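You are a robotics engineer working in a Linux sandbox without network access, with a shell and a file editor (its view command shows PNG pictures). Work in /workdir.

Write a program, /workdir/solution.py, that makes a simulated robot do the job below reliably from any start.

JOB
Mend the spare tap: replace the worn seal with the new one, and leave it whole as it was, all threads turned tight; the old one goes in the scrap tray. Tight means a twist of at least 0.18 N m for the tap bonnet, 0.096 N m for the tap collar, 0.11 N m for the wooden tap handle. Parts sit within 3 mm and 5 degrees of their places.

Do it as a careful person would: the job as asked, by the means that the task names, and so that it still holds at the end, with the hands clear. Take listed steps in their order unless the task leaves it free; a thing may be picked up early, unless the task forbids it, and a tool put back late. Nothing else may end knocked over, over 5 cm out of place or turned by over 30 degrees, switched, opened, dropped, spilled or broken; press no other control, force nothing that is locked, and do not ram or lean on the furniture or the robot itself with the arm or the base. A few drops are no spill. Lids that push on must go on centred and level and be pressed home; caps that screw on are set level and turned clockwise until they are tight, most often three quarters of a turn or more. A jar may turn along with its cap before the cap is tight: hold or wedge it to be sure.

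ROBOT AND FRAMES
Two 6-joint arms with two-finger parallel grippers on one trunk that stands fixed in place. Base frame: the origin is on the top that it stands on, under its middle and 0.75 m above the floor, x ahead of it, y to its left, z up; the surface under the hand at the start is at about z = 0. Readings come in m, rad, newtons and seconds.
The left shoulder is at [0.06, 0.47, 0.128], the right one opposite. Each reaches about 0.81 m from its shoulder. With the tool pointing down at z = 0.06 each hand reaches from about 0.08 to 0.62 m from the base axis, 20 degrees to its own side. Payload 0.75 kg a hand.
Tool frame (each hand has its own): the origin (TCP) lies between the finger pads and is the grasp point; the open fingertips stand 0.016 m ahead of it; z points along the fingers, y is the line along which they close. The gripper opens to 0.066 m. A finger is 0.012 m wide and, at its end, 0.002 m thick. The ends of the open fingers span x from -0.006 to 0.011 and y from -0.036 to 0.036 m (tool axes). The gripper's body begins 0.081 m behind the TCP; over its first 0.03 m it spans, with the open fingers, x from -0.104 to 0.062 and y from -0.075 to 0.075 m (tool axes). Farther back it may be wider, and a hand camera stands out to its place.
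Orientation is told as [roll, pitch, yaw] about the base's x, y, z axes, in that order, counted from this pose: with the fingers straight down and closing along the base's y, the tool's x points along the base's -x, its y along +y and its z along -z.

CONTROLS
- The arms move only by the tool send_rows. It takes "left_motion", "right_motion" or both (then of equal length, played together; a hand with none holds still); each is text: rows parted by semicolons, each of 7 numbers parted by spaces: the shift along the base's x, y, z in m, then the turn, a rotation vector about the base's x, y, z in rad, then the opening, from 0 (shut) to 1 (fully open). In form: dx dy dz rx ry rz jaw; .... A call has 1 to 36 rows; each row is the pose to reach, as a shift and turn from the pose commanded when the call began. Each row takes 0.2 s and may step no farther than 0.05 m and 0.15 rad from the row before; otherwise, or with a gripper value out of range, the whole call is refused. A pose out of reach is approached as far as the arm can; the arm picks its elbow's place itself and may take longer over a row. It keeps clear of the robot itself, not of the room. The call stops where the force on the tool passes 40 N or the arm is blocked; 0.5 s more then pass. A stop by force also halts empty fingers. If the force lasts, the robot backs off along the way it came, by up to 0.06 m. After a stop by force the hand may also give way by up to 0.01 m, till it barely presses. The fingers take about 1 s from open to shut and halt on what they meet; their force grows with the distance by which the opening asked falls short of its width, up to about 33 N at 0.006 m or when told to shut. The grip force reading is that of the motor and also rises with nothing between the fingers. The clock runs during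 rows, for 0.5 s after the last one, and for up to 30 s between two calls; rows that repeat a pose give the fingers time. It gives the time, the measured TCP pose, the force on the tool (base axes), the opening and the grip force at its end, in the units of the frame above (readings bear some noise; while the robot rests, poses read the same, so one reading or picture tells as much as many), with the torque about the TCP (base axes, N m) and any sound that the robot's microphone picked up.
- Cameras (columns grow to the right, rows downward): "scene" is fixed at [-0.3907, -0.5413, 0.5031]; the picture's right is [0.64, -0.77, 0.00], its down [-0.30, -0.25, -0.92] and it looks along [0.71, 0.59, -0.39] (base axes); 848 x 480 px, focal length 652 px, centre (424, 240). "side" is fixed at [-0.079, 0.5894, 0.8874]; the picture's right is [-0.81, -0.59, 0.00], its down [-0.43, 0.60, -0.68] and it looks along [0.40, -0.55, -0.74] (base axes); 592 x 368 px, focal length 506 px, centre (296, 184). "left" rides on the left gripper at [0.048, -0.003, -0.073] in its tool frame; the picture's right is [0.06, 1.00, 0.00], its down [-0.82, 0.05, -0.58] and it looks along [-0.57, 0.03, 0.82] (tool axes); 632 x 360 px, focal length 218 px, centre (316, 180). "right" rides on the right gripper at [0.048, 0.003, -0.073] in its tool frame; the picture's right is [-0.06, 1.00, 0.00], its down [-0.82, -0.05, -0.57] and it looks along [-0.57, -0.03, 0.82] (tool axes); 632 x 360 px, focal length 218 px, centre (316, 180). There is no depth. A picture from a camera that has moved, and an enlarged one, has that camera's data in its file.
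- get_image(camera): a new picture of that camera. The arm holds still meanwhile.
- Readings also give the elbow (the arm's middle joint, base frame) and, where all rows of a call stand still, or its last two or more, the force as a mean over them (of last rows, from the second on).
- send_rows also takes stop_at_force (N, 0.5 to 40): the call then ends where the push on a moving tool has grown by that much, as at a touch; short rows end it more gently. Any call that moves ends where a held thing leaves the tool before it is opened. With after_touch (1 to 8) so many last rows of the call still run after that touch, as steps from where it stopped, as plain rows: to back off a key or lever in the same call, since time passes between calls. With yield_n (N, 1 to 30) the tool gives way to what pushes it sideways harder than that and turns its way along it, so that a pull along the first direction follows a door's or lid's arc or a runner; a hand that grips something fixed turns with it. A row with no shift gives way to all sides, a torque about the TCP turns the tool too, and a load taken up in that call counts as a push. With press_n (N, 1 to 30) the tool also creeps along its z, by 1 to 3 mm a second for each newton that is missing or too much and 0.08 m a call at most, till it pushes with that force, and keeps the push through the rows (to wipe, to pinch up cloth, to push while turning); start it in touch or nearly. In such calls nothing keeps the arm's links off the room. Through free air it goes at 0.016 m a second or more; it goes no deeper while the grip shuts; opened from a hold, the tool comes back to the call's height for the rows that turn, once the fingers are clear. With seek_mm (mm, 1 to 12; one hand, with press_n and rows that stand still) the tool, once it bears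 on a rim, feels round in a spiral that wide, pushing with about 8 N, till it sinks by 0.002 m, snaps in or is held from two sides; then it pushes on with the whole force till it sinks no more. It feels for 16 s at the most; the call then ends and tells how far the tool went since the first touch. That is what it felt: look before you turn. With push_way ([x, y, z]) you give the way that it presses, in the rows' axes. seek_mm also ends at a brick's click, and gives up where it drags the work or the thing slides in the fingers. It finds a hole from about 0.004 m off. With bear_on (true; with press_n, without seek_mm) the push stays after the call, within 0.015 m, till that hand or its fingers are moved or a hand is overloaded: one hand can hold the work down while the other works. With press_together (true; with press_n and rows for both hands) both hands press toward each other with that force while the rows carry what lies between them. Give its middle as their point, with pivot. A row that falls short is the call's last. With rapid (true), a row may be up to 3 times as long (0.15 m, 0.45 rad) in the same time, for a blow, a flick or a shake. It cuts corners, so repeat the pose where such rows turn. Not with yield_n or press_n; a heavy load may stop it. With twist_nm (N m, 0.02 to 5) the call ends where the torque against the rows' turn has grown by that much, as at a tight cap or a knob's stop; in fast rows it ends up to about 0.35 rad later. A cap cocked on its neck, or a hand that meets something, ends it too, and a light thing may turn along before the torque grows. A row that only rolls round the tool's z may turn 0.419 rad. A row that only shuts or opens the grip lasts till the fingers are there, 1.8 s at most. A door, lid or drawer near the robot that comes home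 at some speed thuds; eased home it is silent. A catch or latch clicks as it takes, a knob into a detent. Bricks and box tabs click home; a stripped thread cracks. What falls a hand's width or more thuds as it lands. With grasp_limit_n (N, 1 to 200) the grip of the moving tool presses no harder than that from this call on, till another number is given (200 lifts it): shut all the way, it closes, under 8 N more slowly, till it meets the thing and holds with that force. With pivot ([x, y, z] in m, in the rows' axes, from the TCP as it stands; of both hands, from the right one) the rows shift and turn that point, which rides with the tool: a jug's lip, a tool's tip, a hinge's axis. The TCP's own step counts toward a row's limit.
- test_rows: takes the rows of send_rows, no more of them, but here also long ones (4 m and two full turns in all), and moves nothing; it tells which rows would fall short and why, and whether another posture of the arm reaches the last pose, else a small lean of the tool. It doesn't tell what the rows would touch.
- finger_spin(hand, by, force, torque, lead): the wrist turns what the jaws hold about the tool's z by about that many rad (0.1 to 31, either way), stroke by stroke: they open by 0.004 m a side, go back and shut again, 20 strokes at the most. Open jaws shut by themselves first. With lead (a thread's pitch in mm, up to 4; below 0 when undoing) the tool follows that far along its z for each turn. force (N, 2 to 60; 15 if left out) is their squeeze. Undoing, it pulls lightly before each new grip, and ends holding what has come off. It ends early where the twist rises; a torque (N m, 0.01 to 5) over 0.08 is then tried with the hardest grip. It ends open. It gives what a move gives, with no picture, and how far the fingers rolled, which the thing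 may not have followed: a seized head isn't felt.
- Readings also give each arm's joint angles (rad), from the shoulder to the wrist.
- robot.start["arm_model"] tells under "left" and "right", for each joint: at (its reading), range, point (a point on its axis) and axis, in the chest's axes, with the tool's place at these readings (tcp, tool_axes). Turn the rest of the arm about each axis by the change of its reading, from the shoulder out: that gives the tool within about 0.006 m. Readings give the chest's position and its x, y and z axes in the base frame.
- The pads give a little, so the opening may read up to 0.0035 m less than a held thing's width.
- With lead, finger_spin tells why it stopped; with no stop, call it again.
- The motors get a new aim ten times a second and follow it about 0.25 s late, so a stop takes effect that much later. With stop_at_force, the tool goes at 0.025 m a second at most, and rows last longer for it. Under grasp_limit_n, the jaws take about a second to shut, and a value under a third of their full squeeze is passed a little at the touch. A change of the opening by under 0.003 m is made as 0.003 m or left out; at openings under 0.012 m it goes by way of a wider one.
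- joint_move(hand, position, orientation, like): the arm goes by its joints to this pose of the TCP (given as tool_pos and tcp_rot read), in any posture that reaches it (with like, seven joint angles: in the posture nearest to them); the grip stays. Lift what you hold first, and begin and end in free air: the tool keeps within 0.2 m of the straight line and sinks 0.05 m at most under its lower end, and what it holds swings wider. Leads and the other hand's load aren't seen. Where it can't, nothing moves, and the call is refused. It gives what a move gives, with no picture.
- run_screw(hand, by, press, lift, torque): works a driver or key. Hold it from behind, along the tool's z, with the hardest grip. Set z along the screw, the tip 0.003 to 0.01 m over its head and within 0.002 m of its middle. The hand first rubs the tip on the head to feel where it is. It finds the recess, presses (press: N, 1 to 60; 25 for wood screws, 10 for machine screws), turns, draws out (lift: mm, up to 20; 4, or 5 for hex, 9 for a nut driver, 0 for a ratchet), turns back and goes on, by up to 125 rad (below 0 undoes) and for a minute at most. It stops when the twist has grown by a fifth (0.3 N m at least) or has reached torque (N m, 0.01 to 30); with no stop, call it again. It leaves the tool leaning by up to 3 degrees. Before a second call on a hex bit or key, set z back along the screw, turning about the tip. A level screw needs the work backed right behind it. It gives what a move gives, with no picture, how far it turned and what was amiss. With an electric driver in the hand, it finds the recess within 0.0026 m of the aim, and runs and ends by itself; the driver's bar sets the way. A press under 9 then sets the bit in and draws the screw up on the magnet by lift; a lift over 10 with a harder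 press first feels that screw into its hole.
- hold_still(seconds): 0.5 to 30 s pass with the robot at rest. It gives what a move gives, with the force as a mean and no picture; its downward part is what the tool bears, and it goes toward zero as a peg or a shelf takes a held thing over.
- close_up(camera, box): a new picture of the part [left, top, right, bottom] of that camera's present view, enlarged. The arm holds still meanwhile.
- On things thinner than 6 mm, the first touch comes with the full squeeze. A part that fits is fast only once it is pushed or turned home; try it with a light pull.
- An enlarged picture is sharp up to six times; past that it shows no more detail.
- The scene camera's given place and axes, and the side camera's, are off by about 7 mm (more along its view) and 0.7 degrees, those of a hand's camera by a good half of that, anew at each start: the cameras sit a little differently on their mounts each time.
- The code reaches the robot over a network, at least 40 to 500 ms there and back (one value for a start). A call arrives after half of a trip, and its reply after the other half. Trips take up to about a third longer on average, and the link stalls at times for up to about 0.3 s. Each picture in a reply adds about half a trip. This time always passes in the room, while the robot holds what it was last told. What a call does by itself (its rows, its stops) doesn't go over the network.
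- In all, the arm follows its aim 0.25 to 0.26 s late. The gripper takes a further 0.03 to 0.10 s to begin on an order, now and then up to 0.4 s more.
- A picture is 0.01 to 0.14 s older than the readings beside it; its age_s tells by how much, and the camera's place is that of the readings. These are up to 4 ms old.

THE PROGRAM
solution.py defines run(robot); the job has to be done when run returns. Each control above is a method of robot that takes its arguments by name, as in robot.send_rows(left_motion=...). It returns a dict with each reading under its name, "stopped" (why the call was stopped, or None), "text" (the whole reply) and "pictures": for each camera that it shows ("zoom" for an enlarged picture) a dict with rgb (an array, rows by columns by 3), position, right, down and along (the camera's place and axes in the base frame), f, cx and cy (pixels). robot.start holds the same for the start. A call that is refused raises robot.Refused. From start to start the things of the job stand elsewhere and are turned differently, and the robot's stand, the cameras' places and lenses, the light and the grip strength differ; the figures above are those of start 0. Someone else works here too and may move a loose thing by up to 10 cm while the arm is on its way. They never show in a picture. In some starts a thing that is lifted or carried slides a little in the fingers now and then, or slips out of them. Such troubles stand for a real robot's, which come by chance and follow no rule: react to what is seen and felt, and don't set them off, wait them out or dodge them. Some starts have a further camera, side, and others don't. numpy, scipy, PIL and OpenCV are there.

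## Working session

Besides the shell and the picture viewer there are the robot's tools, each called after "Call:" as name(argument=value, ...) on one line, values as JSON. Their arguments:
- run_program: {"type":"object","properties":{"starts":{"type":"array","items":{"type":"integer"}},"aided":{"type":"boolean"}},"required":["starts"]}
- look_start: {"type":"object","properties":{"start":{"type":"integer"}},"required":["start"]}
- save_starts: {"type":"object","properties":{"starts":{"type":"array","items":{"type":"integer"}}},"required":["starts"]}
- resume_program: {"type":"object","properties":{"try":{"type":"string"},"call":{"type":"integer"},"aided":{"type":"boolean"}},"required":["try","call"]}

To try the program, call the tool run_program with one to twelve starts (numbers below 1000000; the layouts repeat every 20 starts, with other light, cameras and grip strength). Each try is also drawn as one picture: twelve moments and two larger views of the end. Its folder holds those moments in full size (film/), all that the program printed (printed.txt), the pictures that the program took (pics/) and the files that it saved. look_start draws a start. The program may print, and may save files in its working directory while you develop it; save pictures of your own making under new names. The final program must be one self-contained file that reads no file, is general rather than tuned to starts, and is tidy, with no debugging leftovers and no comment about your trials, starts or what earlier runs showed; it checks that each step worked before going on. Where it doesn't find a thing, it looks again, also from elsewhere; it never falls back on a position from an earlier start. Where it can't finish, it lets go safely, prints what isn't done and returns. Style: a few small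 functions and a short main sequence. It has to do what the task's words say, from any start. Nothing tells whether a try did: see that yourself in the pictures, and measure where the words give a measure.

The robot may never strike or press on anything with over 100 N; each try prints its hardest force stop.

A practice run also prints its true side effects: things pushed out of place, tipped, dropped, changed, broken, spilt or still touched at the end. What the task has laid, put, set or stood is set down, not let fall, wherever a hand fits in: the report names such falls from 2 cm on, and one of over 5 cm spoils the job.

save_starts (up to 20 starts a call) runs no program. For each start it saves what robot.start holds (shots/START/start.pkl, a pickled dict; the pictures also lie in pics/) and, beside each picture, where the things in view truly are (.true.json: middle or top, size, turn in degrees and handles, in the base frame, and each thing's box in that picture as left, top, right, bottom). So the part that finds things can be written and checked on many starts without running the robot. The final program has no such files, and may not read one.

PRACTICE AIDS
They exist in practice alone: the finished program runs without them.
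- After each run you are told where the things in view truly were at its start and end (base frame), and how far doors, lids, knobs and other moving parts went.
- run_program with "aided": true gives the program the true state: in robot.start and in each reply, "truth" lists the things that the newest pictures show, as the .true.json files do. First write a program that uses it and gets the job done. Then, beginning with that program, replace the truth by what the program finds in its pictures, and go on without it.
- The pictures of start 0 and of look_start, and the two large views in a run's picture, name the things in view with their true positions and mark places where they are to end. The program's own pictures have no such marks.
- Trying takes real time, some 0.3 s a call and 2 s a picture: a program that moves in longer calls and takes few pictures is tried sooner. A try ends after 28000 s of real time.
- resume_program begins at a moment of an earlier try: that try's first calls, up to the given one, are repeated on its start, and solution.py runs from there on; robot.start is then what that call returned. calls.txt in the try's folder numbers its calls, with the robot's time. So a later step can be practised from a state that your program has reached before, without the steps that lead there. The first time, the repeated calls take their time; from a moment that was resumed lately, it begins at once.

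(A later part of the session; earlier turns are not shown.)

View /tmp/a.png

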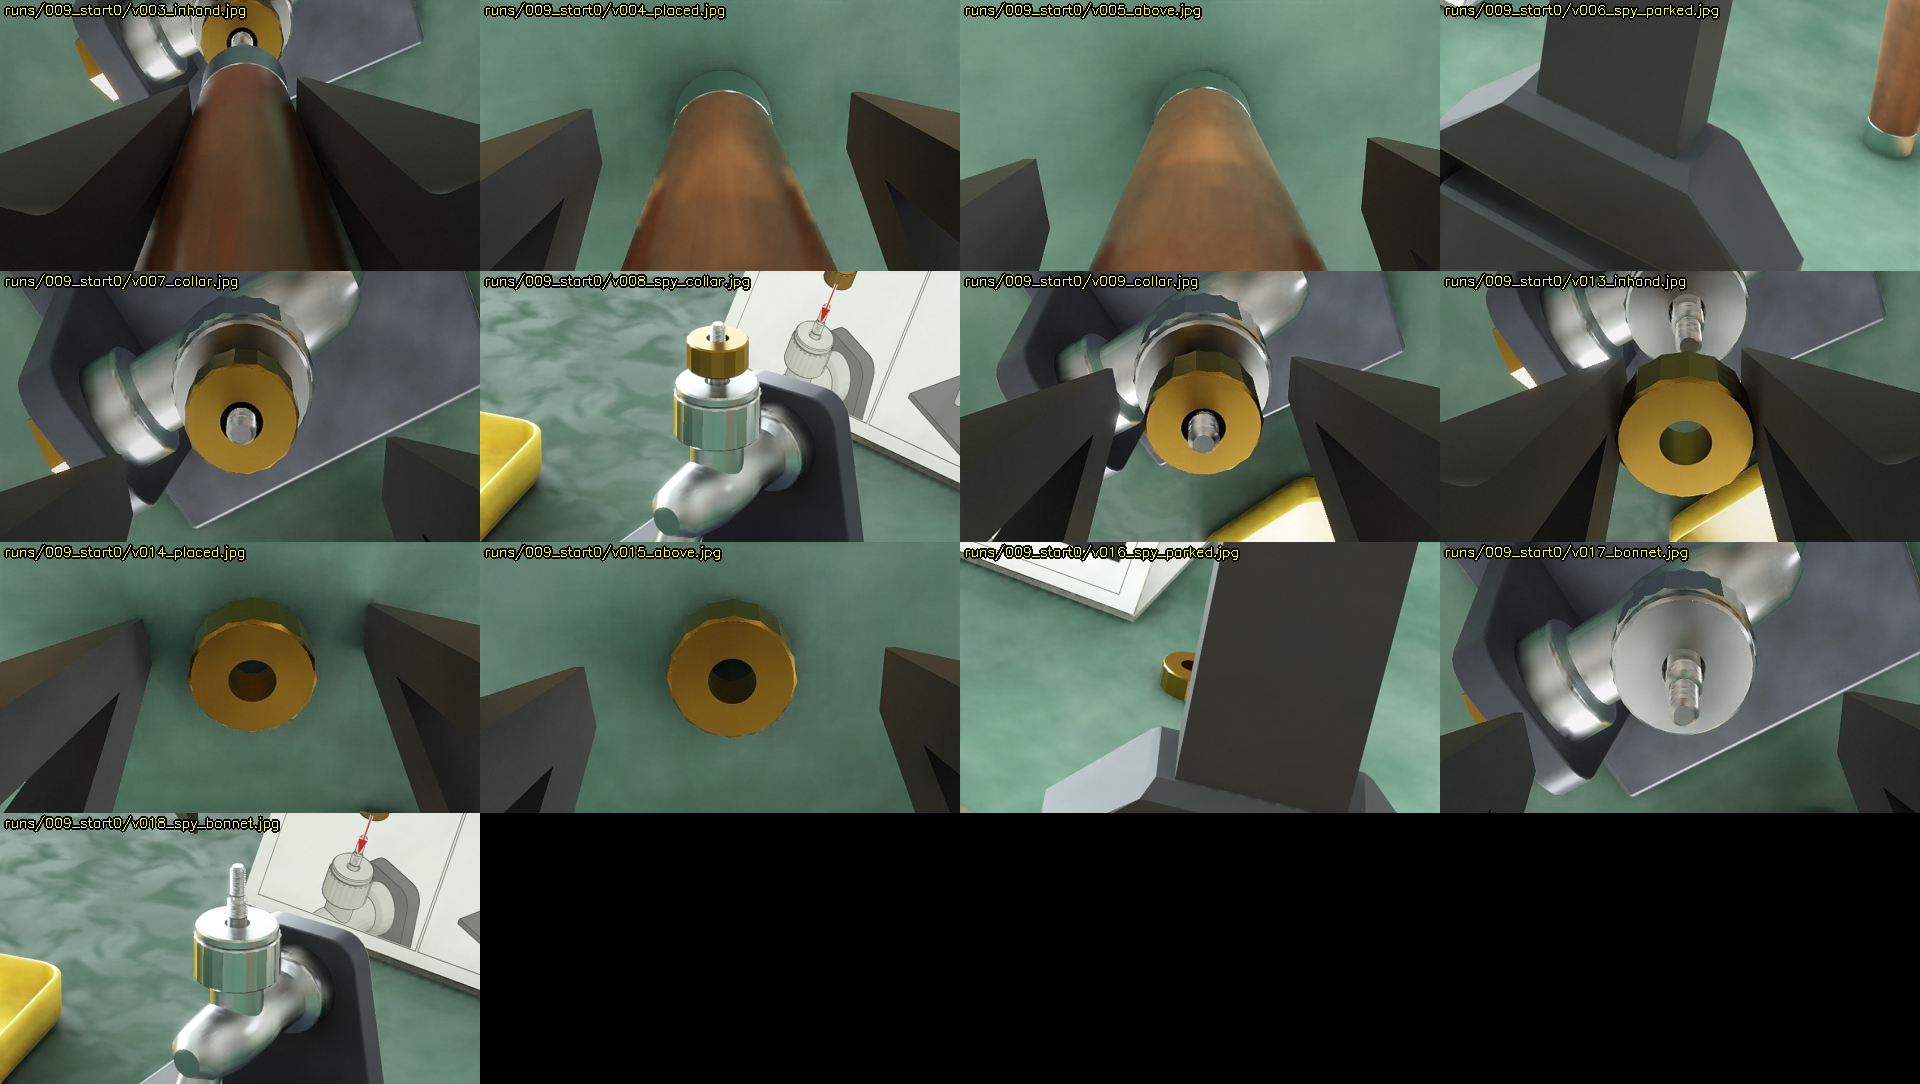

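```bash
cd /workdir; ls; cat dev/core.py
```

```text
dev
mont.py
pics
runs
shots
solution.py
start0
tools_starts.py
import itertools

import cv2
import numpy as np
from scipy.optimize import least_squares
from scipy.spatial.transform import Rotation

UP = np.array([0., 0., 1.])
DOWN = np.diag([-1., 1., -1.])
SPAN = 0.066
TIP = 0.016
JOINTS = (0, 1, 3, 4, 5, 6)
SLACK = np.array([2.5, 9, 8, 4, 4, 3]) / 1000


class Trouble(Exception):
    """A step did not work."""


def rot(vector):
    return Rotation.from_rotvec(vector).as_matrix()


def vec(matrix):
    return Rotation.from_matrix(matrix).as_rotvec()


def norm(v):
    return np.linalg.norm(v, axis=-1)


def unit(v):
    return v / (norm(v)[..., None] + 1e-12)


def at(place, z):
    return np.array([place[0], place[1], z])


def heading(angle):
    return np.stack([np.cos(angle), np.sin(angle), 0 * angle], -1)


def upright(yaw):
    return rot(yaw * UP) @ DOWN


def camera_axes(picture):
    return Rotation.from_matrix(np.array([picture[k] for k in ("right", "down", "along")]).T).as_matrix()


class View:
    def __init__(self, picture, place=None, axes=None):
        self.rgb, self.f = picture["rgb"], picture["f"]
        self.centre = np.array([picture["cx"], picture["cy"]]) - 0.5
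        self.place = np.array(picture["position"]) if place is None else place
        self.axes = camera_axes(picture) if axes is None else axes

    def pixel(self, points):
        seen = (points - self.place) @ self.axes
        return seen[..., :2] / np.maximum(seen[..., 2:], 1e-3) * self.f + self.centre

    def ray(self, pixel):
        flat = (np.asarray(pixel) - self.centre) / self.f
        return np.concatenate([flat, np.ones_like(flat[..., :1])], -1) @ self.axes.T

    def on_level(self, pixel, z):
        ray = self.ray(pixel)
        return self.place + ray * (z - self.place[2]) / np.minimum(ray[..., 2:], -1e-3)

    def scale(self, point):
        return self.f / ((point - self.place) @ self.axes[:, 2])

    def box(self, point, radius):
        size = np.array(self.rgb.shape[1::-1])
        half = size * np.clip(radius * self.scale(point) / size[1], 1 / 12, 0.45)
        middle = np.clip(self.pixel(point), half, size - half)
        return [int(round(v)) for v in (*(middle - half), *(middle + half))]


class Arm:
    def __init__(self, robot, side):
        self.robot, self.side, self.reply = robot, side, robot.start
        self.model = robot.start["arm_model"][side]
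        self.chest = np.array(robot.start["chest position"])
        self.shoulder = self.chest + self.model["point"][1]
        self.errors = np.zeros(13)
        self.slack = np.zeros(6)
        self.jaw = 1.0
        self.aim = -UP
        self.picture = robot.start["pictures"][side]
        place, axes = self.reading()
        self.mount = axes.T @ (self.picture["position"] - place), axes.T @ camera_axes(self.picture)

    def get(self, name):
        return np.array(self.reply[f"{self.side}_{name}"])

    def reading(self):
        return self.get("tool_pos"), Rotation.from_euler("xyz", self.get("tcp_rot")).as_matrix() @ DOWN

    def jacobian(self):
        turn, shift, columns = np.eye(3), np.zeros(3), []
        change = self.get("joint angles") - self.model["at"]
        for k in JOINTS:
            axis, point = np.array(self.model["axis"][k]), self.chest + self.model["point"][k]
            columns.append([*np.cross(turn @ axis, self.get("tool_pos") - turn @ point - shift), *turn @ axis])
            step = rot(axis * change[k])
            turn, shift = turn @ step, shift + turn @ (point - step @ point)
        return np.array(columns).T

    def corrected(self, place, axes, jacobian):
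        sag = np.cross(UP, axes[:, 2]) @ jacobian[3:] * [0, 0, 0, 1, 1, 0]
        twist = jacobian @ (self.errors[:6] + self.errors[12] * sag)
        return place + twist[:3], rot(twist[3:]) @ axes

    def pose(self):
        return self.corrected(*self.reading(), self.jacobian())

    def camera(self, place, axes):
        return place + axes @ (self.mount[0] + self.errors[6:9]), axes @ self.mount[1] @ rot(self.errors[9:12])

    def view(self, picture, jacobian):
        axes = camera_axes(picture) @ self.mount[1].T
        tool = self.corrected(picture["position"] - axes @ self.mount[0], axes, jacobian)
        view = View(picture, *self.camera(*tool))
        view.tool = tool
        return view

    def look(self, point=None, radius=0.03):
        if point is None:
            picture = self.picture = self.robot.get_image(camera=self.side)["pictures"][self.side]
        else:
            box = View(self.picture, *self.camera(*self.pose())).box(point, radius)
            picture = self.robot.close_up(camera=self.side, box=box)["pictures"]["zoom"]
        return self.view(picture, self.jacobian())

    def send(self, rows, **options):
        place, axes = self.reading()
        text = "; ".join(" ".join(f"{v:.5f}" for v in (*row, self.jaw)) for row in rows)
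        self.reply = self.robot.send_rows(**{self.side + "_motion": text}, **options)
        now, turned = self.reading()
        missed = np.r_[place + rows[-1][:3] - now, vec(rot(rows[-1][3:]) @ axes @ turned.T)]
        self.slack = np.clip(self.slack + self.joint_steps(missed), -SLACK, SLACK)
        self.aim = rot(rows[-1][3:]) @ self.aim
        if norm(self.aim - turned[:, 2]) > 0.06 or "measured one" in (self.reply["stopped"] or ""):
            self.aim = turned[:, 2]

    def grip(self, gap, **options):
        self.jaw = gap / SPAN
        self.send([np.zeros(6)], **options)

    def wrist(self):
        return self.get("joint angles")[6]

    def roll(self, to, rise=0.0, pace=0.41, **options):
        before, angle = self.reading()[1][:, 2], to - self.wrist()
        count = int(abs(angle) / pace) + 1
        self.send([np.r_[rise * UP, angle * self.aim] * (k + 1) / count for k in range(count)], **options)
        if abs(angle) > 2 and self.get("grasp_force") < 2 and not self.reply["stopped"]:
            drift = self.reading()[1][:, 2] - before
            self.aim = unit(self.aim + np.linalg.lstsq(np.eye(3) - rot(-angle * self.aim), drift, rcond=0.3)[0])

    def joint_steps(self, twist):
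        return np.linalg.lstsq(self.jacobian(), twist, rcond=0.01)[0]

    def shift(self, shift, turn=(0, 0, 0), pace=0.03, **options):
        twist = np.r_[shift, turn]
        count = int(max(norm(twist[:3]) / pace, norm(twist[3:]) / 0.14)) + 1
        self.send([twist * (k + 1) / count for k in range(count)], **options)

    def off(self, place, axes):
        now, turned = self.pose()
        return np.r_[place - now, vec(axes @ turned.T)]

    def go(self, place, axes, **options):
        twist = self.off(place, axes)
        self.shift(twist[:3], twist[3:], **options)

    def nudge(self, twist):
        steps = self.joint_steps(twist)
        steps += 0.6 * (np.sign(steps) * SLACK - self.slack) * np.minimum(abs(steps) / 0.003, 1)
        twist = self.jacobian() @ steps
        self.shift(twist[:3], twist[3:], pace=0.01)

    def settle(self, place, axes, within=0.0006, tries=8):
        for _ in range(tries):
            twist = self.off(place, axes)
            if norm(twist[:2]) < within and abs(twist[2]) < 1.5 * within and norm(twist[3:5]) < 15 * within:
                break
            self.nudge(0.8 * twist)
        return self.off(place, axes)

    def bearing(self, place):
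        return np.arctan2(place[1] - self.shoulder[1], place[0] - self.shoulder[0])


def features(view):
    mask = np.full(view.rgb.shape[:2], 255, np.uint8)
    cv2.fillPoly(mask, np.array([[[0, 165], [275, 110], [200, 360], [0, 360]],
                                 [[632, 155], [365, 108], [440, 360], [632, 360]]]), 0)
    sift = cv2.SIFT_create(1200, contrastThreshold=0.01, enable_precise_upscale=True)
    points, marks = sift.detectAndCompute(cv2.cvtColor(view.rgb, cv2.COLOR_RGB2GRAY), mask)
    flat = (np.array([p.pt for p in points]) - view.centre) / view.f
    return np.c_[flat, np.ones(len(flat))], np.sqrt(marks / marks.sum(1, keepdims=True))


def pair_up(views):
    found, pairs = [features(view) for view in views], []
    for i, j in itertools.combinations(range(len(views)), 2):
        near = cv2.BFMatcher().knnMatch(found[i][1], found[j][1], k=2)
        good = np.array([(a.queryIdx, a.trainIdx) for a, b in near if a.distance < 0.7 * b.distance])
        if len(good) >= 20:
            a, b = found[i][0][good[:, 0]], found[j][0][good[:, 1]]
            _, kept = cv2.findEssentialMat(a[:, :2], b[:, :2], np.eye(3), cv2.USAC_MAGSAC, 0.999, 1 / views[i].f)
            if kept is not None and kept.sum() >= 15:
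                pairs.append((i, j, a[kept.ravel() > 0], b[kept.ravel() > 0]))
    return pairs


def ray_gaps(first, second, a, b):
    a, b, base = a @ first.axes.T, b @ second.axes.T, second.place - first.place
    slopes = np.c_[(np.cross(b, base) @ first.axes)[:, :2], (np.cross(base, a) @ second.axes)[:, :2]]
    return first.f * (np.cross(a, b) @ base) / norm(slopes)


SURVEY = [(0.75, 0.36, 0.32, 0.0, 0.0, 0.0), (0.40, 0.30, 0.33, 0.45, -0.25, 0.3), (0.55, 0.18, 0.31, 0.1, -0.45, -0.6),
          (1.10, 0.18, 0.34, 0.3, 0.0, -0.2), (1.40, 0.30, 0.31, -0.3, -0.3, 0.2), (1.35, 0.46, 0.32, 0.3, -0.4, -0.7),
          (1.15, 0.43, 0.30, 0.0, 0.1, 0.0), (1.05, 0.52, 0.33, 0.5, -0.1, 0.3), (1.05, 0.34, 0.31, -0.2, -0.45, 1.1),
          (0.80, 0.24, 0.30, -0.15, 0.2, 0.7), (0.50, 0.22, 0.36, 0.2, -0.3, 1.2), (0.55, 0.38, 0.32, 0.15, -0.1, 1.6),
          (0.80, 0.32, 0.31, 0.4, 0.25, 0.6), (0.95, 0.27, 0.31, 0.0, 0.0, 0.2)]
SPREAD = np.array([1e-4, .02, .02, .03, .03, .05, .005, .005, .005, .005, .005, .005, .005])


def calibrate(arm):
    shots = []
    for bearing, reach, z, roll, pitch, yaw in SURVEY:
        arm.go(at(arm.shoulder + reach * heading(bearing), z), rot([roll, pitch, 0]) @ upright(yaw))
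        arm.look()
        shots.append((arm.picture, arm.jacobian()))
    pairs = pair_up([arm.view(*shot) for shot in shots])

    def misfit(scaled):
        arm.errors = scaled * SPREAD
        views = [arm.view(*shot) for shot in shots]
        gaps = np.concatenate([ray_gaps(views[i], views[j], a, b) for i, j, a, b in pairs]) / 0.4
        return np.r_[np.sign(gaps) * np.sqrt(np.log1p(gaps ** 2)), scaled]

    result = least_squares(misfit, np.zeros(13))
    arm.errors = result.x * SPREAD
    log('calib', len(pairs), len(result.fun), np.median(abs(result.fun)), arm.errors.round(5).tolist(), '\n sd', np.sqrt(np.diag(np.linalg.inv(result.jac.T @ result.jac))) * SPREAD * 1000)
    return shots
```

```bash
cd /workdir; cat dev/vision.py; cat dev/dbg.py; cat dev/exp.py; cat dev/off.py; cat dev/lg.sh dev/emb.sh mont.py
```

```text
def outline(shape, eye):
    """Points (m) and tangents of the edges that a turned shape shows to an eye (mm), in the shape's own frame."""
    profile, rims = np.array(shape[0], float), shape[1]
    toward, far = np.arctan2(eye[1], eye[0]), max(norm(eye[:2]), 1e-6)
    (r, z), (dr, dz) = profile[:-1].T, np.diff(profile, axis=0).T
    grazing = np.arccos(np.clip((r + dr / (dz + 1e-9) * (eye[2] - z)) / far, -1, 1))
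    grazing = np.r_[np.pi * (eye[2] < z[0]), grazing, np.pi * (eye[2] > profile[-1, 1])]
    points, tangents = [], []
    for k, side in itertools.product(range(len(r)), (-1, 1)):
        if 0 < grazing[k + 1] < np.pi:
            out = heading(toward + side * grazing[k + 1])
            share = np.arange(0.5, dz[k], norm(eye) / far)[:, None] / dz[k]
            points.append(r[k] * out + z[k] * UP + share * (dr[k] * out + dz[k] * UP))
            tangents.append(unit(dr[k] * out + dz[k] * UP) + 0 * share)
    arcs = [(*corner, *sorted(grazing[k:k + 2])) for k, corner in enumerate(profile)]
    for radius, height, first, last in arcs + [(*rim, 0, np.pi) for rim in rims]:
        angles = np.arange(first + 0.5 / radius, last, 1 / radius)
        angles = toward + np.r_[angles, -angles]
        points.append(radius * heading(angles) + height * UP)
        tangents.append(heading(angles + np.pi / 2))
    points, tangents = np.concatenate(points), np.concatenate(tangents)
    probes = points[:, None] + unit(eye - points)[:, None] * np.geomspace(0.7, 100, 24)[:, None]
    hidden = (norm(probes[..., :2]) < np.interp(probes[..., 2], profile[:, 1], profile[:, 0], 0, 0) - 0.1).any(1)
    return points[~hidden] / 1000, tangents[~hidden]


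def edge_field(view, blur):
    """Direction of the colour edges as a doubled angle, weighted by how clear they are."""
    smooth = cv2.GaussianBlur(np.sqrt(view.rgb.astype(np.float32) + 10), (0, 0), blur)
    gx, gy = (cv2.Sobel(smooth, -1, k, 1 - k) * blur / 8 for k in (1, 0))
    field = np.dstack([(gx * gx - gy * gy).sum(2), (2 * gx * gy).sum(2)])
    size = np.sqrt(norm(field))[..., None] + 1e-6
    return (field / size / (size + 0.15)).astype(np.float32)


def sample(image, pixels):
    flat = pixels.reshape(-1, pixels.shape[-2], 2).astype(np.float32)
    return cv2.remap(image, flat, None, cv2.INTER_LINEAR)


def edge_match(view, field, shape, places, axes):
    middle = places.mean(0)
    points, tangents = (v @ axes.T for v in outline(shape, (view.place - middle) @ axes * 1000))
    u, v = unit(view.pixel(middle + points + 1e-4 * tangents) - view.pixel(middle + points)).T
    found = sample(field, view.pixel(places[:, None] + points))
    return (found * np.c_[v * v - u * u, -2 * u * v]).sum(2).mean(1)


def fit(views, shape, guess, span, axes=np.eye(3), step=0.001):
    """The place within span (x, y, z) of a guess where a shape's outline lies best on the pictures' edges, and how well."""
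    span = np.array(span, float)
    while True:
        grid = np.meshgrid(*(np.arange(-n, n + 1) * step for n in np.ceil(span / step)))
        places = guess + np.stack(grid, -1).reshape(-1, 3)
        scores = np.mean([edge_match(view, edge_field(view, max(0.8, 0.6 * step * view.scale(guess))), shape, places, axes)
                          for view in views], 0)
        guess = places[scores.argmax()]
        if step < 0.00015:
            return guess, scores.max()
        span, step = (span > 0) * step * 1.5, step / 3
import pickle, time
np.set_printoptions(precision=4, suppress=True, linewidth=200)
def log(*a):
    with open('log.txt','a') as f: print(*a,file=f)
_n=[0]
def keep(name,v,**kw):
    _n[0]+=1
    d={k:x for k,x in vars(v).items() if k in('rgb','f','centre','place','axes','tool','gap')}; d.update(kw)
    pickle.dump(d,open('v%03d_%s.pkl'%(_n[0],name),'wb')); cv2.imwrite('v%03d_%s.jpg'%(_n[0],name),v.rgb[...,::-1]); return v
def truth(r):
    return {t['name']:t for t in r.get('truth',[])}
def spy(robot,name,p,rad=0.06,cam='scene',_c={}):
    if cam not in _c: _c[cam]=View(robot.start['pictures'][cam] if cam in robot.start['pictures'] else robot.get_image(camera=cam)['pictures'][cam])
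    r=robot.close_up(camera=cam,box=_c[cam].box(np.array(p),rad)); keep('spy_'+name,View(r['pictures']['zoom']))
    log('   truth',name,[(t['name'].split()[-1] if 'seal' not in t['name'] else t['name'],t['centre'],t['yaw'],t['tilt']) for t in r.get('truth',[]) if t['name'] not in('tap scrap','spare tap leaflet','scrap tray','seal board')])
    return truth(r)
def state(arm,tag):
    p,R=arm.pose()
    log(tag,'t',arm.reply['clock'],'p',(p*1000).round(1),'tilt',np.degrees(R[:2,2]).round(1),'gap',arm.get('finger_gap'),'gf',arm.get('grasp_force'),'F',arm.get('force'),'T',arm.get('torque'),'q6',arm.get('joint angles')[6],arm.reply['stopped'] or '')
def extra(r):
    return ' | '.join(l for l in r['text'].split('\n') if not l.startswith(('left','right','chest','clock')))
class Proxy:
    def __init__(s,robot,n=0): s._r,s.n,s.start,s.Refused=robot,n,robot.start,robot.Refused
    def __getattr__(s,k):
        def f(**kw):
            s.n+=1; return getattr(s._r,k)(**kw)
        return f
def checkpoint(name,arm,**kw):
    d={k:v for k,v in vars(arm).items() if k not in('robot','picture','reply')}
    d['picture']=dict(arm.picture,rgb=np.zeros((360,632,0),np.uint8)); d['reply']={k:v for k,v in arm.reply.items() if k not in('pictures','arm_model')}
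    cams={c:dict(p,rgb=np.zeros((*p['rgb'].shape[:2],0),np.uint8)) for c,p in arm.robot.start['pictures'].items()}
    pickle.dump((d,kw,arm.robot.n,cams),open('cp_%s.pkl'%name,'wb')); log('CHECKPOINT',name,'call',arm.robot.n)
def restore(robot):
    import base64
    d,kw,n,cams=pickle.loads(base64.b64decode(STATE))
    robot=Proxy(robot,n); robot.start=dict(robot.start,pictures=cams)
    arm=Arm.__new__(Arm); vars(arm).update(d); arm.robot=robot
    return robot,arm,kw
HANDLE=([(9.5,0),(9.5,11.5),(11.6,40),(15,78.7),(14,86.4),(7.8,93)],[(7.8,93),(9.5,0),(9.5,11.5)])
def descend(arm,p,R,step=.006):
    for _ in range(40):
        e=arm.off(p,R)
        if e[2]>-.0008: return e
        e[2]=max(e[2],-step)/.8; arm.nudge(.8*e)
def now_axes(arm):
    R=arm.pose()[1]; return upright(np.arctan2(-R[0,1],R[1,1]))
def undo(arm,robot,p,width,pitch,n=10,tap=None,first=0,need=.004):
    for k in range(n):
        arm.grip(width+.009)
        arm.roll(2.5);state(arm,'back')
        arm.settle(p,now_axes(arm),.0008,tries=4)
        arm.grip(0);state(arm,'  grip')
        arm.roll(-2.5,rise=pitch*.8);state(arm,'  turned');p=p+pitch*.8*UP
        if k<first: continue
        z0=arm.pose()[0][2]
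        arm.shift([0,0,.009],pace=.002,stop_at_force=8);state(arm,'  pull')
        spy(robot,'undo',at(tap,.135),.04)
        if arm.pose()[0][2]>z0+.003 and not arm.reply['stopped']: return p
def park(arm,robot,spot,hold):
    arm.roll(0);p=arm.pose()[0]
    keep('inhand',arm.look(p-.01*UP,.025))
    R=upright(arm.bearing(spot))
    arm.go(at(spot,max(p[2],.16)),R);arm.go(at(spot,hold+.02),R);arm.settle(at(spot,hold+.01),R,.001,3)
    arm.shift([0,0,-.02],pace=.002,stop_at_force=6);state(arm,'placed')
    arm.grip(min(float(arm.get('finger_gap'))+.022,.066));state(arm,'open');keep('placed',arm.look(at(spot,.01),.025))
    arm.shift([0,0,.04]);keep('above',arm.look(at(spot,.01),.025));arm.go(at(spot,.2),R);spy(robot,'parked',at(spot,.03),.06)
import glob,sys,json
for f in ('core','vision','dbg'): exec(open('/workdir/dev/%s.py'%f).read())
sys.path.insert(0,'/workdir')
from mont import mont
log=print
def lv(f):
    v=View.__new__(View); vars(v).update(pickle.load(open(f,'rb'))); v.name=f; return v
def lvs(p): return [lv(f) for f in sorted(glob.glob(p+'.pkl'))]
def draw(v,shape,p,axes=np.eye(3),im=None,col=(255,0,255),k=1):
    if im is None: im=cv2.resize(np.ascontiguousarray(v.rgb[...,::-1]),None,fx=k,fy=k,interpolation=cv2.INTER_CUBIC)
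    pts,_=outline(shape,(v.place-p)@axes*1000)
    for u in v.pixel(p+pts@axes.T): cv2.circle(im,tuple(int(round(x*16)) for x in np.clip((u+.5)*k-.5,-1e4,1e4)),16,col,-1,cv2.LINE_AA,4)
    return im
def true0(s):
    T={}
    for f in glob.glob('/workdir/shots/%d/pics/*.true.json'%(s%20)):
        for t in json.load(open(f))['things']: T[t['name']]=t
    return T
#!/bin/bash
cat "$@" | sed -E "s/\('stand', (\[[^]]*\]), ([-0-9.]*), 0\)/stand\1\2/; s/np.float64//g; s/array//g; s/stopped in row ([0-9]*) \(right hand\): /STOP\1 /; s/['()]//g; s/, /,/g" | tr -s ' ' | cut -c1-${W:-230}
#!/bin/bash
echo "STATE='$(base64 -w0 $1)'"
import sys,cv2,numpy as np
def mont(files,out,cols=2,w=848,h=None):
    ims=[]
    for f in files:
        im=cv2.imread(f) if isinstance(f,str) else f
        hh=h or int(w*480/848)
        im=cv2.resize(im,(w,hh),interpolation=cv2.INTER_AREA if im.shape[1]>w else cv2.INTER_CUBIC)
        if isinstance(f,str):
            t='/'.join(f.split('/')[-3:]); cv2.putText(im,t,(4,14),0,0.45,(0,0,0),3);cv2.putText(im,t,(4,14),0,0.45,(0,255,255),1)
        ims.append(im)
    while len(ims)%cols: ims.append(np.zeros_like(ims[0]))
    cv2.imwrite(out,np.vstack([np.hstack(ims[i:i+cols]) for i in range(0,len(ims),cols)]))
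if __name__=='__main__':
    mont(sys.argv[4:],sys.argv[1],int(sys.argv[2]),int(sys.argv[3]))
```

```bash
cd /workdir; tail -60 solution.py; ls runs; ls runs/009_start0 runs/009_start9; dev/lg.sh runs/009_start0/log.txt | tail -40
```

```text
    robot=Proxy(robot,n); robot.start=dict(robot.start,pictures=cams)
    arm=Arm.__new__(Arm); vars(arm).update(d); arm.robot=robot
    return robot,arm,kw
HANDLE=([(9.5,0),(9.5,11.5),(11.6,40),(15,78.7),(14,86.4),(7.8,93)],[(7.8,93),(9.5,0),(9.5,11.5)])
def descend(arm,p,R,step=.006):
    for _ in range(40):
        e=arm.off(p,R)
        if e[2]>-.0008: return e
        e[2]=max(e[2],-step)/.8; arm.nudge(.8*e)
def now_axes(arm):
    R=arm.pose()[1]; return upright(np.arctan2(-R[0,1],R[1,1]))
def undo(arm,robot,p,width,pitch,n=10,tap=None,first=0,need=.004):
    for k in range(n):
        arm.grip(width+.009)
        arm.roll(2.5);state(arm,'back')
        arm.settle(p,now_axes(arm),.0008,tries=4)
        arm.grip(0);state(arm,'  grip')
        arm.roll(-2.5,rise=pitch*.8);state(arm,'  turned');p=p+pitch*.8*UP
        if k<first: continue
        z0=arm.pose()[0][2]
        arm.shift([0,0,.009],pace=.002,stop_at_force=8);state(arm,'  pull')
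        spy(robot,'undo',at(tap,.135),.04)
        if arm.pose()[0][2]>z0+.003 and not arm.reply['stopped']: return p
def park(arm,robot,spot,hold):
    arm.roll(0);p=arm.pose()[0]
    keep('inhand',arm.look(p-.01*UP,.025))
    R=upright(arm.bearing(spot))
    arm.go(at(spot,max(p[2],.16)),R);arm.go(at(spot,hold+.02),R);arm.settle(at(spot,hold+.01),R,.001,3)
    arm.shift([0,0,-.02],pace=.002,stop_at_force=6);state(arm,'placed')
    arm.grip(min(float(arm.get('finger_gap'))+.022,.066));state(arm,'open');keep('placed',arm.look(at(spot,.01),.025))
    arm.shift([0,0,.04]);keep('above',arm.look(at(spot,.01),.025));arm.go(at(spot,.2),R);spy(robot,'parked',at(spot,.03),.06)
def run(robot):
    robot=Proxy(robot)
    left=Arm(robot,'left'); arm=Arm(robot,'right')
    T=truth(robot.start)
    left.go(at(left.pose()[0],.33),upright(0)); left.go(np.array([.28,.50,.33]),upright(0))
    arm.go(at(arm.pose()[0],.32),upright(0))
    shots=calibrate(arm)
    tap=np.array(T['spare tap stand']['centre'])
    R=upright(arm.bearing(tap));out=heading(arm.bearing(tap))
    arm.go(at(tap-.06*out,.28),R);arm.go(at(tap-.06*out,.235),R)
    v=keep('tap',arm.look(at(tap,.195),.06))
    p,sc=fit([v],HANDLE,at(tap,.146),[.02,.02,0]);p,sc=fit([v],HANDLE,p,[.006,.006,.006]);log('handle',p,sc)
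    arm.jaw=.048/SPAN
    arm.go(p+[0,0,.06]-.03*out,R);arm.go(p+[0,0,.042],R)
    log(arm.settle(p+[0,0,.04],R,.001,4));state(arm,'at')
    undo(arm,robot,p+[0,0,.04],.027,.001,tap=tap,first=5)
    arm.shift([0,0,.02],stop_at_force=8);state(arm,'up')
    park(arm,robot,np.array([.38,-.52,0]),.04)
    checkpoint('collar',arm,p=p,tap=tap)
    arm.jaw=.04/SPAN
    arm.go(p+[0,0,.05],R);keep('collar',arm.look(p-.01*UP,.03));spy(robot,'collar',at(tap,.135),.03)
    arm.go(p+[0,0,.02],R);descend(arm,p+[0,0,.001],R);keep('collar',arm.look(p-.01*UP,.03))
    undo(arm,robot,p+[0,0,.001],.024,.001,tap=tap,first=1)
    arm.shift([0,0,.03],stop_at_force=8);state(arm,'up')
    checkpoint('collaroff',arm,p=p,tap=tap)
    park(arm,robot,np.array([.38,-.38,0]),.016)
    arm.jaw=.048/SPAN
    arm.go(p+[0,0,.04],R);keep('bonnet',arm.look(p-.015*UP,.03));spy(robot,'bonnet',at(tap,.135),.03)
    checkpoint('bonnet',arm,p=p,tap=tap)
002_start0
003_start0
003_start9
004_start1
005_start0
005_start14
005_start4
005_start9
006_start0
006_start14
007_start0
007_start14
008_start1
009_start0
009_start9
runs/009_start0:
calls.txt
cp_bonnet.pkl
cp_collar.pkl
cp_collaroff.pkl
film
film.png
log.txt
pics
printed.txt
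solution.py
v001_tap.jpg
v001_tap.pkl
v002_spy_undo.jpg
v002_spy_undo.pkl
v003_inhand.jpg
v003_inhand.pkl
v004_placed.jpg
v004_placed.pkl
v005_above.jpg
v005_above.pkl
v006_spy_parked.jpg
v006_spy_parked.pkl
v007_collar.jpg
v007_collar.pkl
v008_spy_collar.jpg
v008_spy_collar.pkl
v009_collar.jpg
v009_collar.pkl
v010_spy_undo.jpg
v010_spy_undo.pkl
v011_spy_undo.jpg
v011_spy_undo.pkl
v012_spy_undo.jpg
v012_spy_undo.pkl
v013_inhand.jpg
v013_inhand.pkl
v014_placed.jpg
v014_placed.pkl
v015_above.jpg
v015_above.pkl
v016_spy_parked.jpg
v016_spy_parked.pkl
v017_bonnet.jpg
v017_bonnet.pkl
v018_spy_bonnet.jpg
v018_spy_bonnet.pkl

runs/009_start9:
calls.txt
cp_bonnet.pkl
cp_collar.pkl
cp_collaroff.pkl
film
film.png
log.txt
pics
printed.txt
solution.py
v001_tap.jpg
v001_tap.pkl
v002_spy_undo.jpg
v002_spy_undo.pkl
v003_inhand.jpg
v003_inhand.pkl
v004_placed.jpg
v004_placed.pkl
v005_above.jpg
v005_above.pkl
v006_spy_parked.jpg
v006_spy_parked.pkl
v007_collar.jpg
v007_collar.pkl
v008_spy_collar.jpg
v008_spy_collar.pkl
v009_collar.jpg
v009_collar.pkl
v010_spy_undo.jpg
v010_spy_undo.pkl
v011_spy_undo.jpg
v011_spy_undo.pkl
v012_spy_undo.jpg
v012_spy_undo.pkl
v013_inhand.jpg
v013_inhand.pkl
v014_placed.jpg
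v014_placed.pkl
v015_above.jpg
v015_above.pkl
v016_spy_parked.jpg
v016_spy_parked.pkl
v017_bonnet.jpg
v017_bonnet.pkl
v018_spy_bonnet.jpg
v018_spy_bonnet.pkl
 turned t 83.3 p [215.4 -86.4 187.3] tilt [ 0.1 -0.5] gap 0.0205 gf 33.0 F [1.4 4.3 0.5] T [0.04 0.03 0. ] q6 -2.494 
back t 87.4 p [215.9 -87.7 187.6] tilt [-0.1 -0.1] gap 0.0357 gf 0.2 F [1. 3.4 0.8] T [-0.07 0.07 -0.04] q6 2.489 
 grip t 91.5 p [214.5 -85.1 189. ] tilt [0. 0.1] gap 0.0209 gf 32.8 F [-0.4 -0.3 6.1] T [-0.07 -0.07 -0.01] q6 2.494 
 turned t 94.7 p [216.5 -85.9 189.4] tilt [-0.4 0. ] gap 0.0209 gf 33.0 F [ 0.7 -2.1 3.6] T [-0.01 0.14 -0.03] q6 -2.496 
back t 98.8 p [215.7 -85. 187.7] tilt [-0.1 -0.1] gap 0.0361 gf 0.0 F [-2. -1.7 0.5] T [ 0.07 -0.08 0.02] q6 2.491 
 grip t 103.1 p [214.8 -86.1 185.4] tilt [-0. -0.5] gap 0.0201 gf 33.3 F [ 1.7 5.4 -0.1] T [-0.06 0.12 0.01] q6 2.489 
 turned t 106.2 p [215.1 -86.6 185.9] tilt [ 0. -0.5] gap 0.0201 gf 33.4 F [ 0.8 1.3 -0.4] T [ 0.16 -0.08 0. ] q6 -2.491 
 pull t 107.8 p [214.5 -87.8 193. ] tilt [-0.2 -1. ] gap 0.0201 gf 32.8 F [-0.5 -1.3 -2.7] T [ 0.04 -0.04 0.04] q6 -2.498 
 truth undo [stand[0.217,-0.089,0.076]-87.0,new seal,[0.195,-0.315,0.027],-108.0,0,bonnet,[0.217,-0.089,0.117],-87.0,0,collar,[0.217,-0.089,0.14],-87.0,0,handle,[0.215,-0.09,0.204],-179.0,1]
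up t 109.2 p [214.7 -87.7 212.7] tilt [-0.2 -1. ] gap 0.0201 gf 33.0 F [-0.8 -0.3 -2. ] T [ 0.08 -0.05 0.01] q6 -2.498 
placed t 122.2 p [ 380.1 -520.5 34.6] tilt [0.3 0.1] gap 0.0201 gf 33.0 F [1.8 0.1 1.7] T [-0.03 -0.15 0.04] q6 0.054 STOP11 the force on the tool changed by as much as was asked; the commanded pose now lies on the rows line,as fa
open t 123.3 p [ 378.1 -520. 34.4] tilt [-0.3 0.1] gap 0.0422 gf 0.0 F [-1.9 0.6 0. ] T [-0.04 -0.09 -0.02] q6 0.054 
 truth parked [stand[0.217,-0.089,0.076]-87.0,new seal,[0.195,-0.315,0.027],-108.0,0,bonnet,[0.217,-0.089,0.117],-87.0,0,collar,[0.217,-0.089,0.14],-87.0,0,handle,[0.381,-0.522,0.047],-42.0,0]
CHECKPOINT collar call 102
 truth collar [stand[0.217,-0.089,0.076]-87.0,new seal,[0.195,-0.315,0.027],-108.0,0,bonnet,[0.217,-0.089,0.117],-87.0,0,collar,[0.217,-0.089,0.14],-87.0,0,handle,[0.381,-0.522,0.047],-42.0,0]
back t 136.8 p [214.8 -86.3 141.7] tilt [-0.2 -0.2] gap 0.0331 gf 0.0 F [1.1 2.5 1.6] T [-0.07 0.06 -0.02] q6 2.489 
 grip t 140.1 p [214.2 -85.5 144.9] tilt [ 0. -0.3] gap 0.0228 gf 33.3 F [-1.2 -4.4 0.3] T [0.03 0.01 0. ] q6 2.492 
 turned t 143.2 p [216.1 -86. 145.5] tilt [ 0. -0.2] gap 0.0228 gf 32.9 F [-0.6 -1.7 0.2] T [-0.17 -0.03 -0.03] q6 -2.492 
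back t 147.3 p [216. -83.8 146.8] tilt [0.2 0.3] gap 0.0327 gf 0.1 F [ 0.4 -0.2 -0.1] T [-0.02 -0.01 0.02] q6 2.496 
 grip t 151.3 p [214.7 -86.3 145.1] tilt [-0.3 -0.2] gap 0.0228 gf 33.0 F [-0.4 1.9 -0.5] T [-0.05 0.02 -0.01] q6 2.492 
 turned t 154.5 p [215.1 -86.5 146.2] tilt [-0.1 -0.1] gap 0.0228 gf 33.0 F [ 0.1 1.4 -0.1] T [-0.21 -0.03 0.01] q6 -2.487 
 pull t 156.0 p [215. -86.5 146.2] tilt [0. 0.1] gap 0.0228 gf 32.5 F [0.1 0.1 6.4] T [-0.23 -0.02 0.02] q6 -2.489 STOP4 the force on the tool changed by as much as was asked; the commanded pose now lies on the rows line,as far al
 truth undo [stand[0.217,-0.089,0.076]-87.0,new seal,[0.195,-0.315,0.027],-108.0,0,bonnet,[0.217,-0.089,0.117],-87.0,0,collar,[0.217,-0.089,0.142],118.0,0,handle,[0.381,-0.522,0.047],-42.0,0]
back t 160.2 p [216.6 -85. 145.9] tilt [0.3 0.6] gap 0.0327 gf 0.0 F [1. 1.9 0.2] T [-0.1 -0.01 0.01] q6 2.494 
 grip t 164.3 p [214.1 -85.1 146.3] tilt [ 0.1 -0.3] gap 0.022 gf 32.9 F [-0.4 -0.7 0.2] T [-0.1 0.12 0.01] q6 2.499 
 turned t 167.6 p [216. -86. 146.7] tilt [ 0.3 -0.3] gap 0.0217 gf 32.9 F [ 1.6 0.1 -0.2] T [-0.02 0. -0.04] q6 -2.485 
 pull t 168.9 p [215.9 -86. 146.7] tilt [ 0.4 -0.4] gap 0.0217 gf 33.1 F [-0.5 -1.5 -0.2] T [ 0. 0.04 -0.02] q6 -2.487 STOP4 the force on the tool changed by as much as was asked; the commanded pose now lies on the rows line,as fa
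 truth undo [stand[0.217,-0.089,0.076]-87.0,new seal,[0.195,-0.315,0.027],-108.0,0,bonnet,[0.217,-0.089,0.117],-87.0,0,collar,[0.217,-0.089,0.143],35.0,0,handle,[0.381,-0.522,0.047],-42.0,0]
back t 173.1 p [215.4 -84.3 145.2] tilt [0.3 0.3] gap 0.0327 gf 0.0 F [ 0.8 -0.1 0. ] T [-0.01 -0.04 -0.01] q6 2.489 
 grip t 175.7 p [214.6 -85.6 147.8] tilt [-0.3 -0.3] gap 0.0217 gf 32.6 F [-2.2 -3. -0.8] T [ 0.06 -0.08 0.08] q6 2.487 
 turned t 178.8 p [215.6 -86.7 148.3] tilt [-0.6 -0.2] gap 0.0217 gf 33.2 F [-0.6 -0.8 -0.7] T [-0.06 -0.02 0.01] q6 -2.498 
 pull t 180.4 p [216.1 -86. 155. ] tilt [-0.7 -0.2] gap 0.0217 gf 33.3 F [ 0.1 -0.4 -2.4] T [-0.01 -0.01 0.02] q6 -2.505 
 truth undo [stand[0.217,-0.089,0.076]-87.0,new seal,[0.195,-0.315,0.027],-108.0,0,bonnet,[0.217,-0.089,0.117],-87.0,0,collar,[0.217,-0.088,0.15],-40.0,1,handle,[0.381,-0.522,0.047],-42.0,0]
up t 182.2 p [216.5 -84.5 182. ] tilt [-0.8 -0.5] gap 0.0217 gf 32.9 F [-0.2 0.4 -3.7] T [ 0.1 -0.02 0. ] q6 -2.503 
CHECKPOINT collaroff call 147
placed t 193.0 p [ 379.4 -379.3 14.6] tilt [-0.3 0.2] gap 0.0217 gf 33.1 F [ 0.9 -0.2 2.8] T [-0.06 0.06 -0.01] q6 0.045 STOP9 the force on the tool changed by as much as was asked; the commanded pose now lies on the rows line,as 
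open t 194.1 p [ 379.2 -377.8 14.6] tilt [-0.2 0.3] gap 0.0437 gf 0.1 F [ 0.9 1.6 -0.6] T [ 0.08 0.09 -0.02] q6 0.049 
 truth parked [stand[0.217,-0.089,0.076]-87.0,new seal,[0.195,-0.315,0.027],-108.0,0,bonnet,[0.217,-0.089,0.117],-87.0,0,collar,[0.381,-0.381,0.006],123.0,0,handle,[0.381,-0.522,0.047],-42.0,0]
 truth bonnet [stand[0.217,-0.089,0.076]-87.0,new seal,[0.195,-0.315,0.027],-108.0,0,bonnet,[0.217,-0.089,0.117],-87.0,0,collar,[0.381,-0.381,0.006],123.0,0,handle,[0.381,-0.522,0.047],-42.0,0]
CHECKPOINT bonnet call 163
```

View /workdir/start0/pics/000_scene.png

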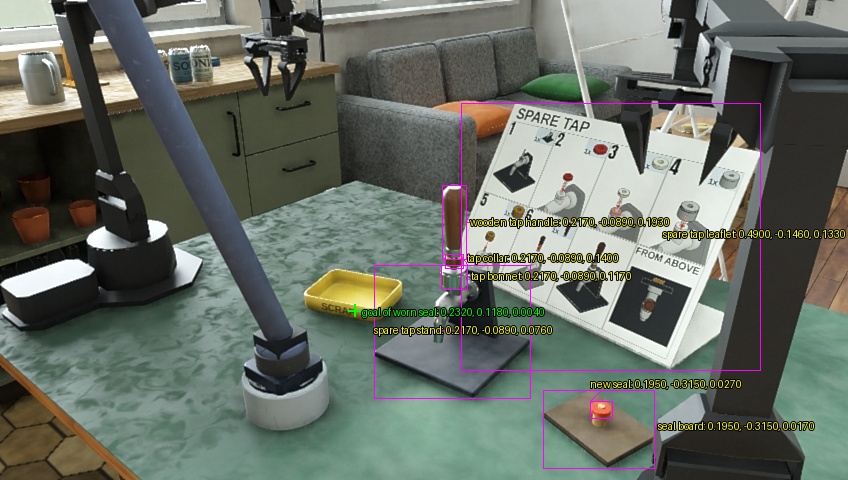

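```bash
cd /workdir; python3 mont.py /tmp/m.jpg 3 600 runs/009_start0/v0{07,09,13,14,15,17,18}*.jpg runs/009_start9/v01[5-8]*.jpg | head; ls runs/009_start9/*.jpg | tail -5; grep CHECK runs/009_start9/log.txt
```

```text
runs/009_start9/v014_placed.jpg
runs/009_start9/v015_above.jpg
runs/009_start9/v016_spy_parked.jpg
runs/009_start9/v017_bonnet.jpg
runs/009_start9/v018_spy_bonnet.jpg
CHECKPOINT collar call 93
CHECKPOINT collaroff call 137
CHECKPOINT bonnet call 153
```

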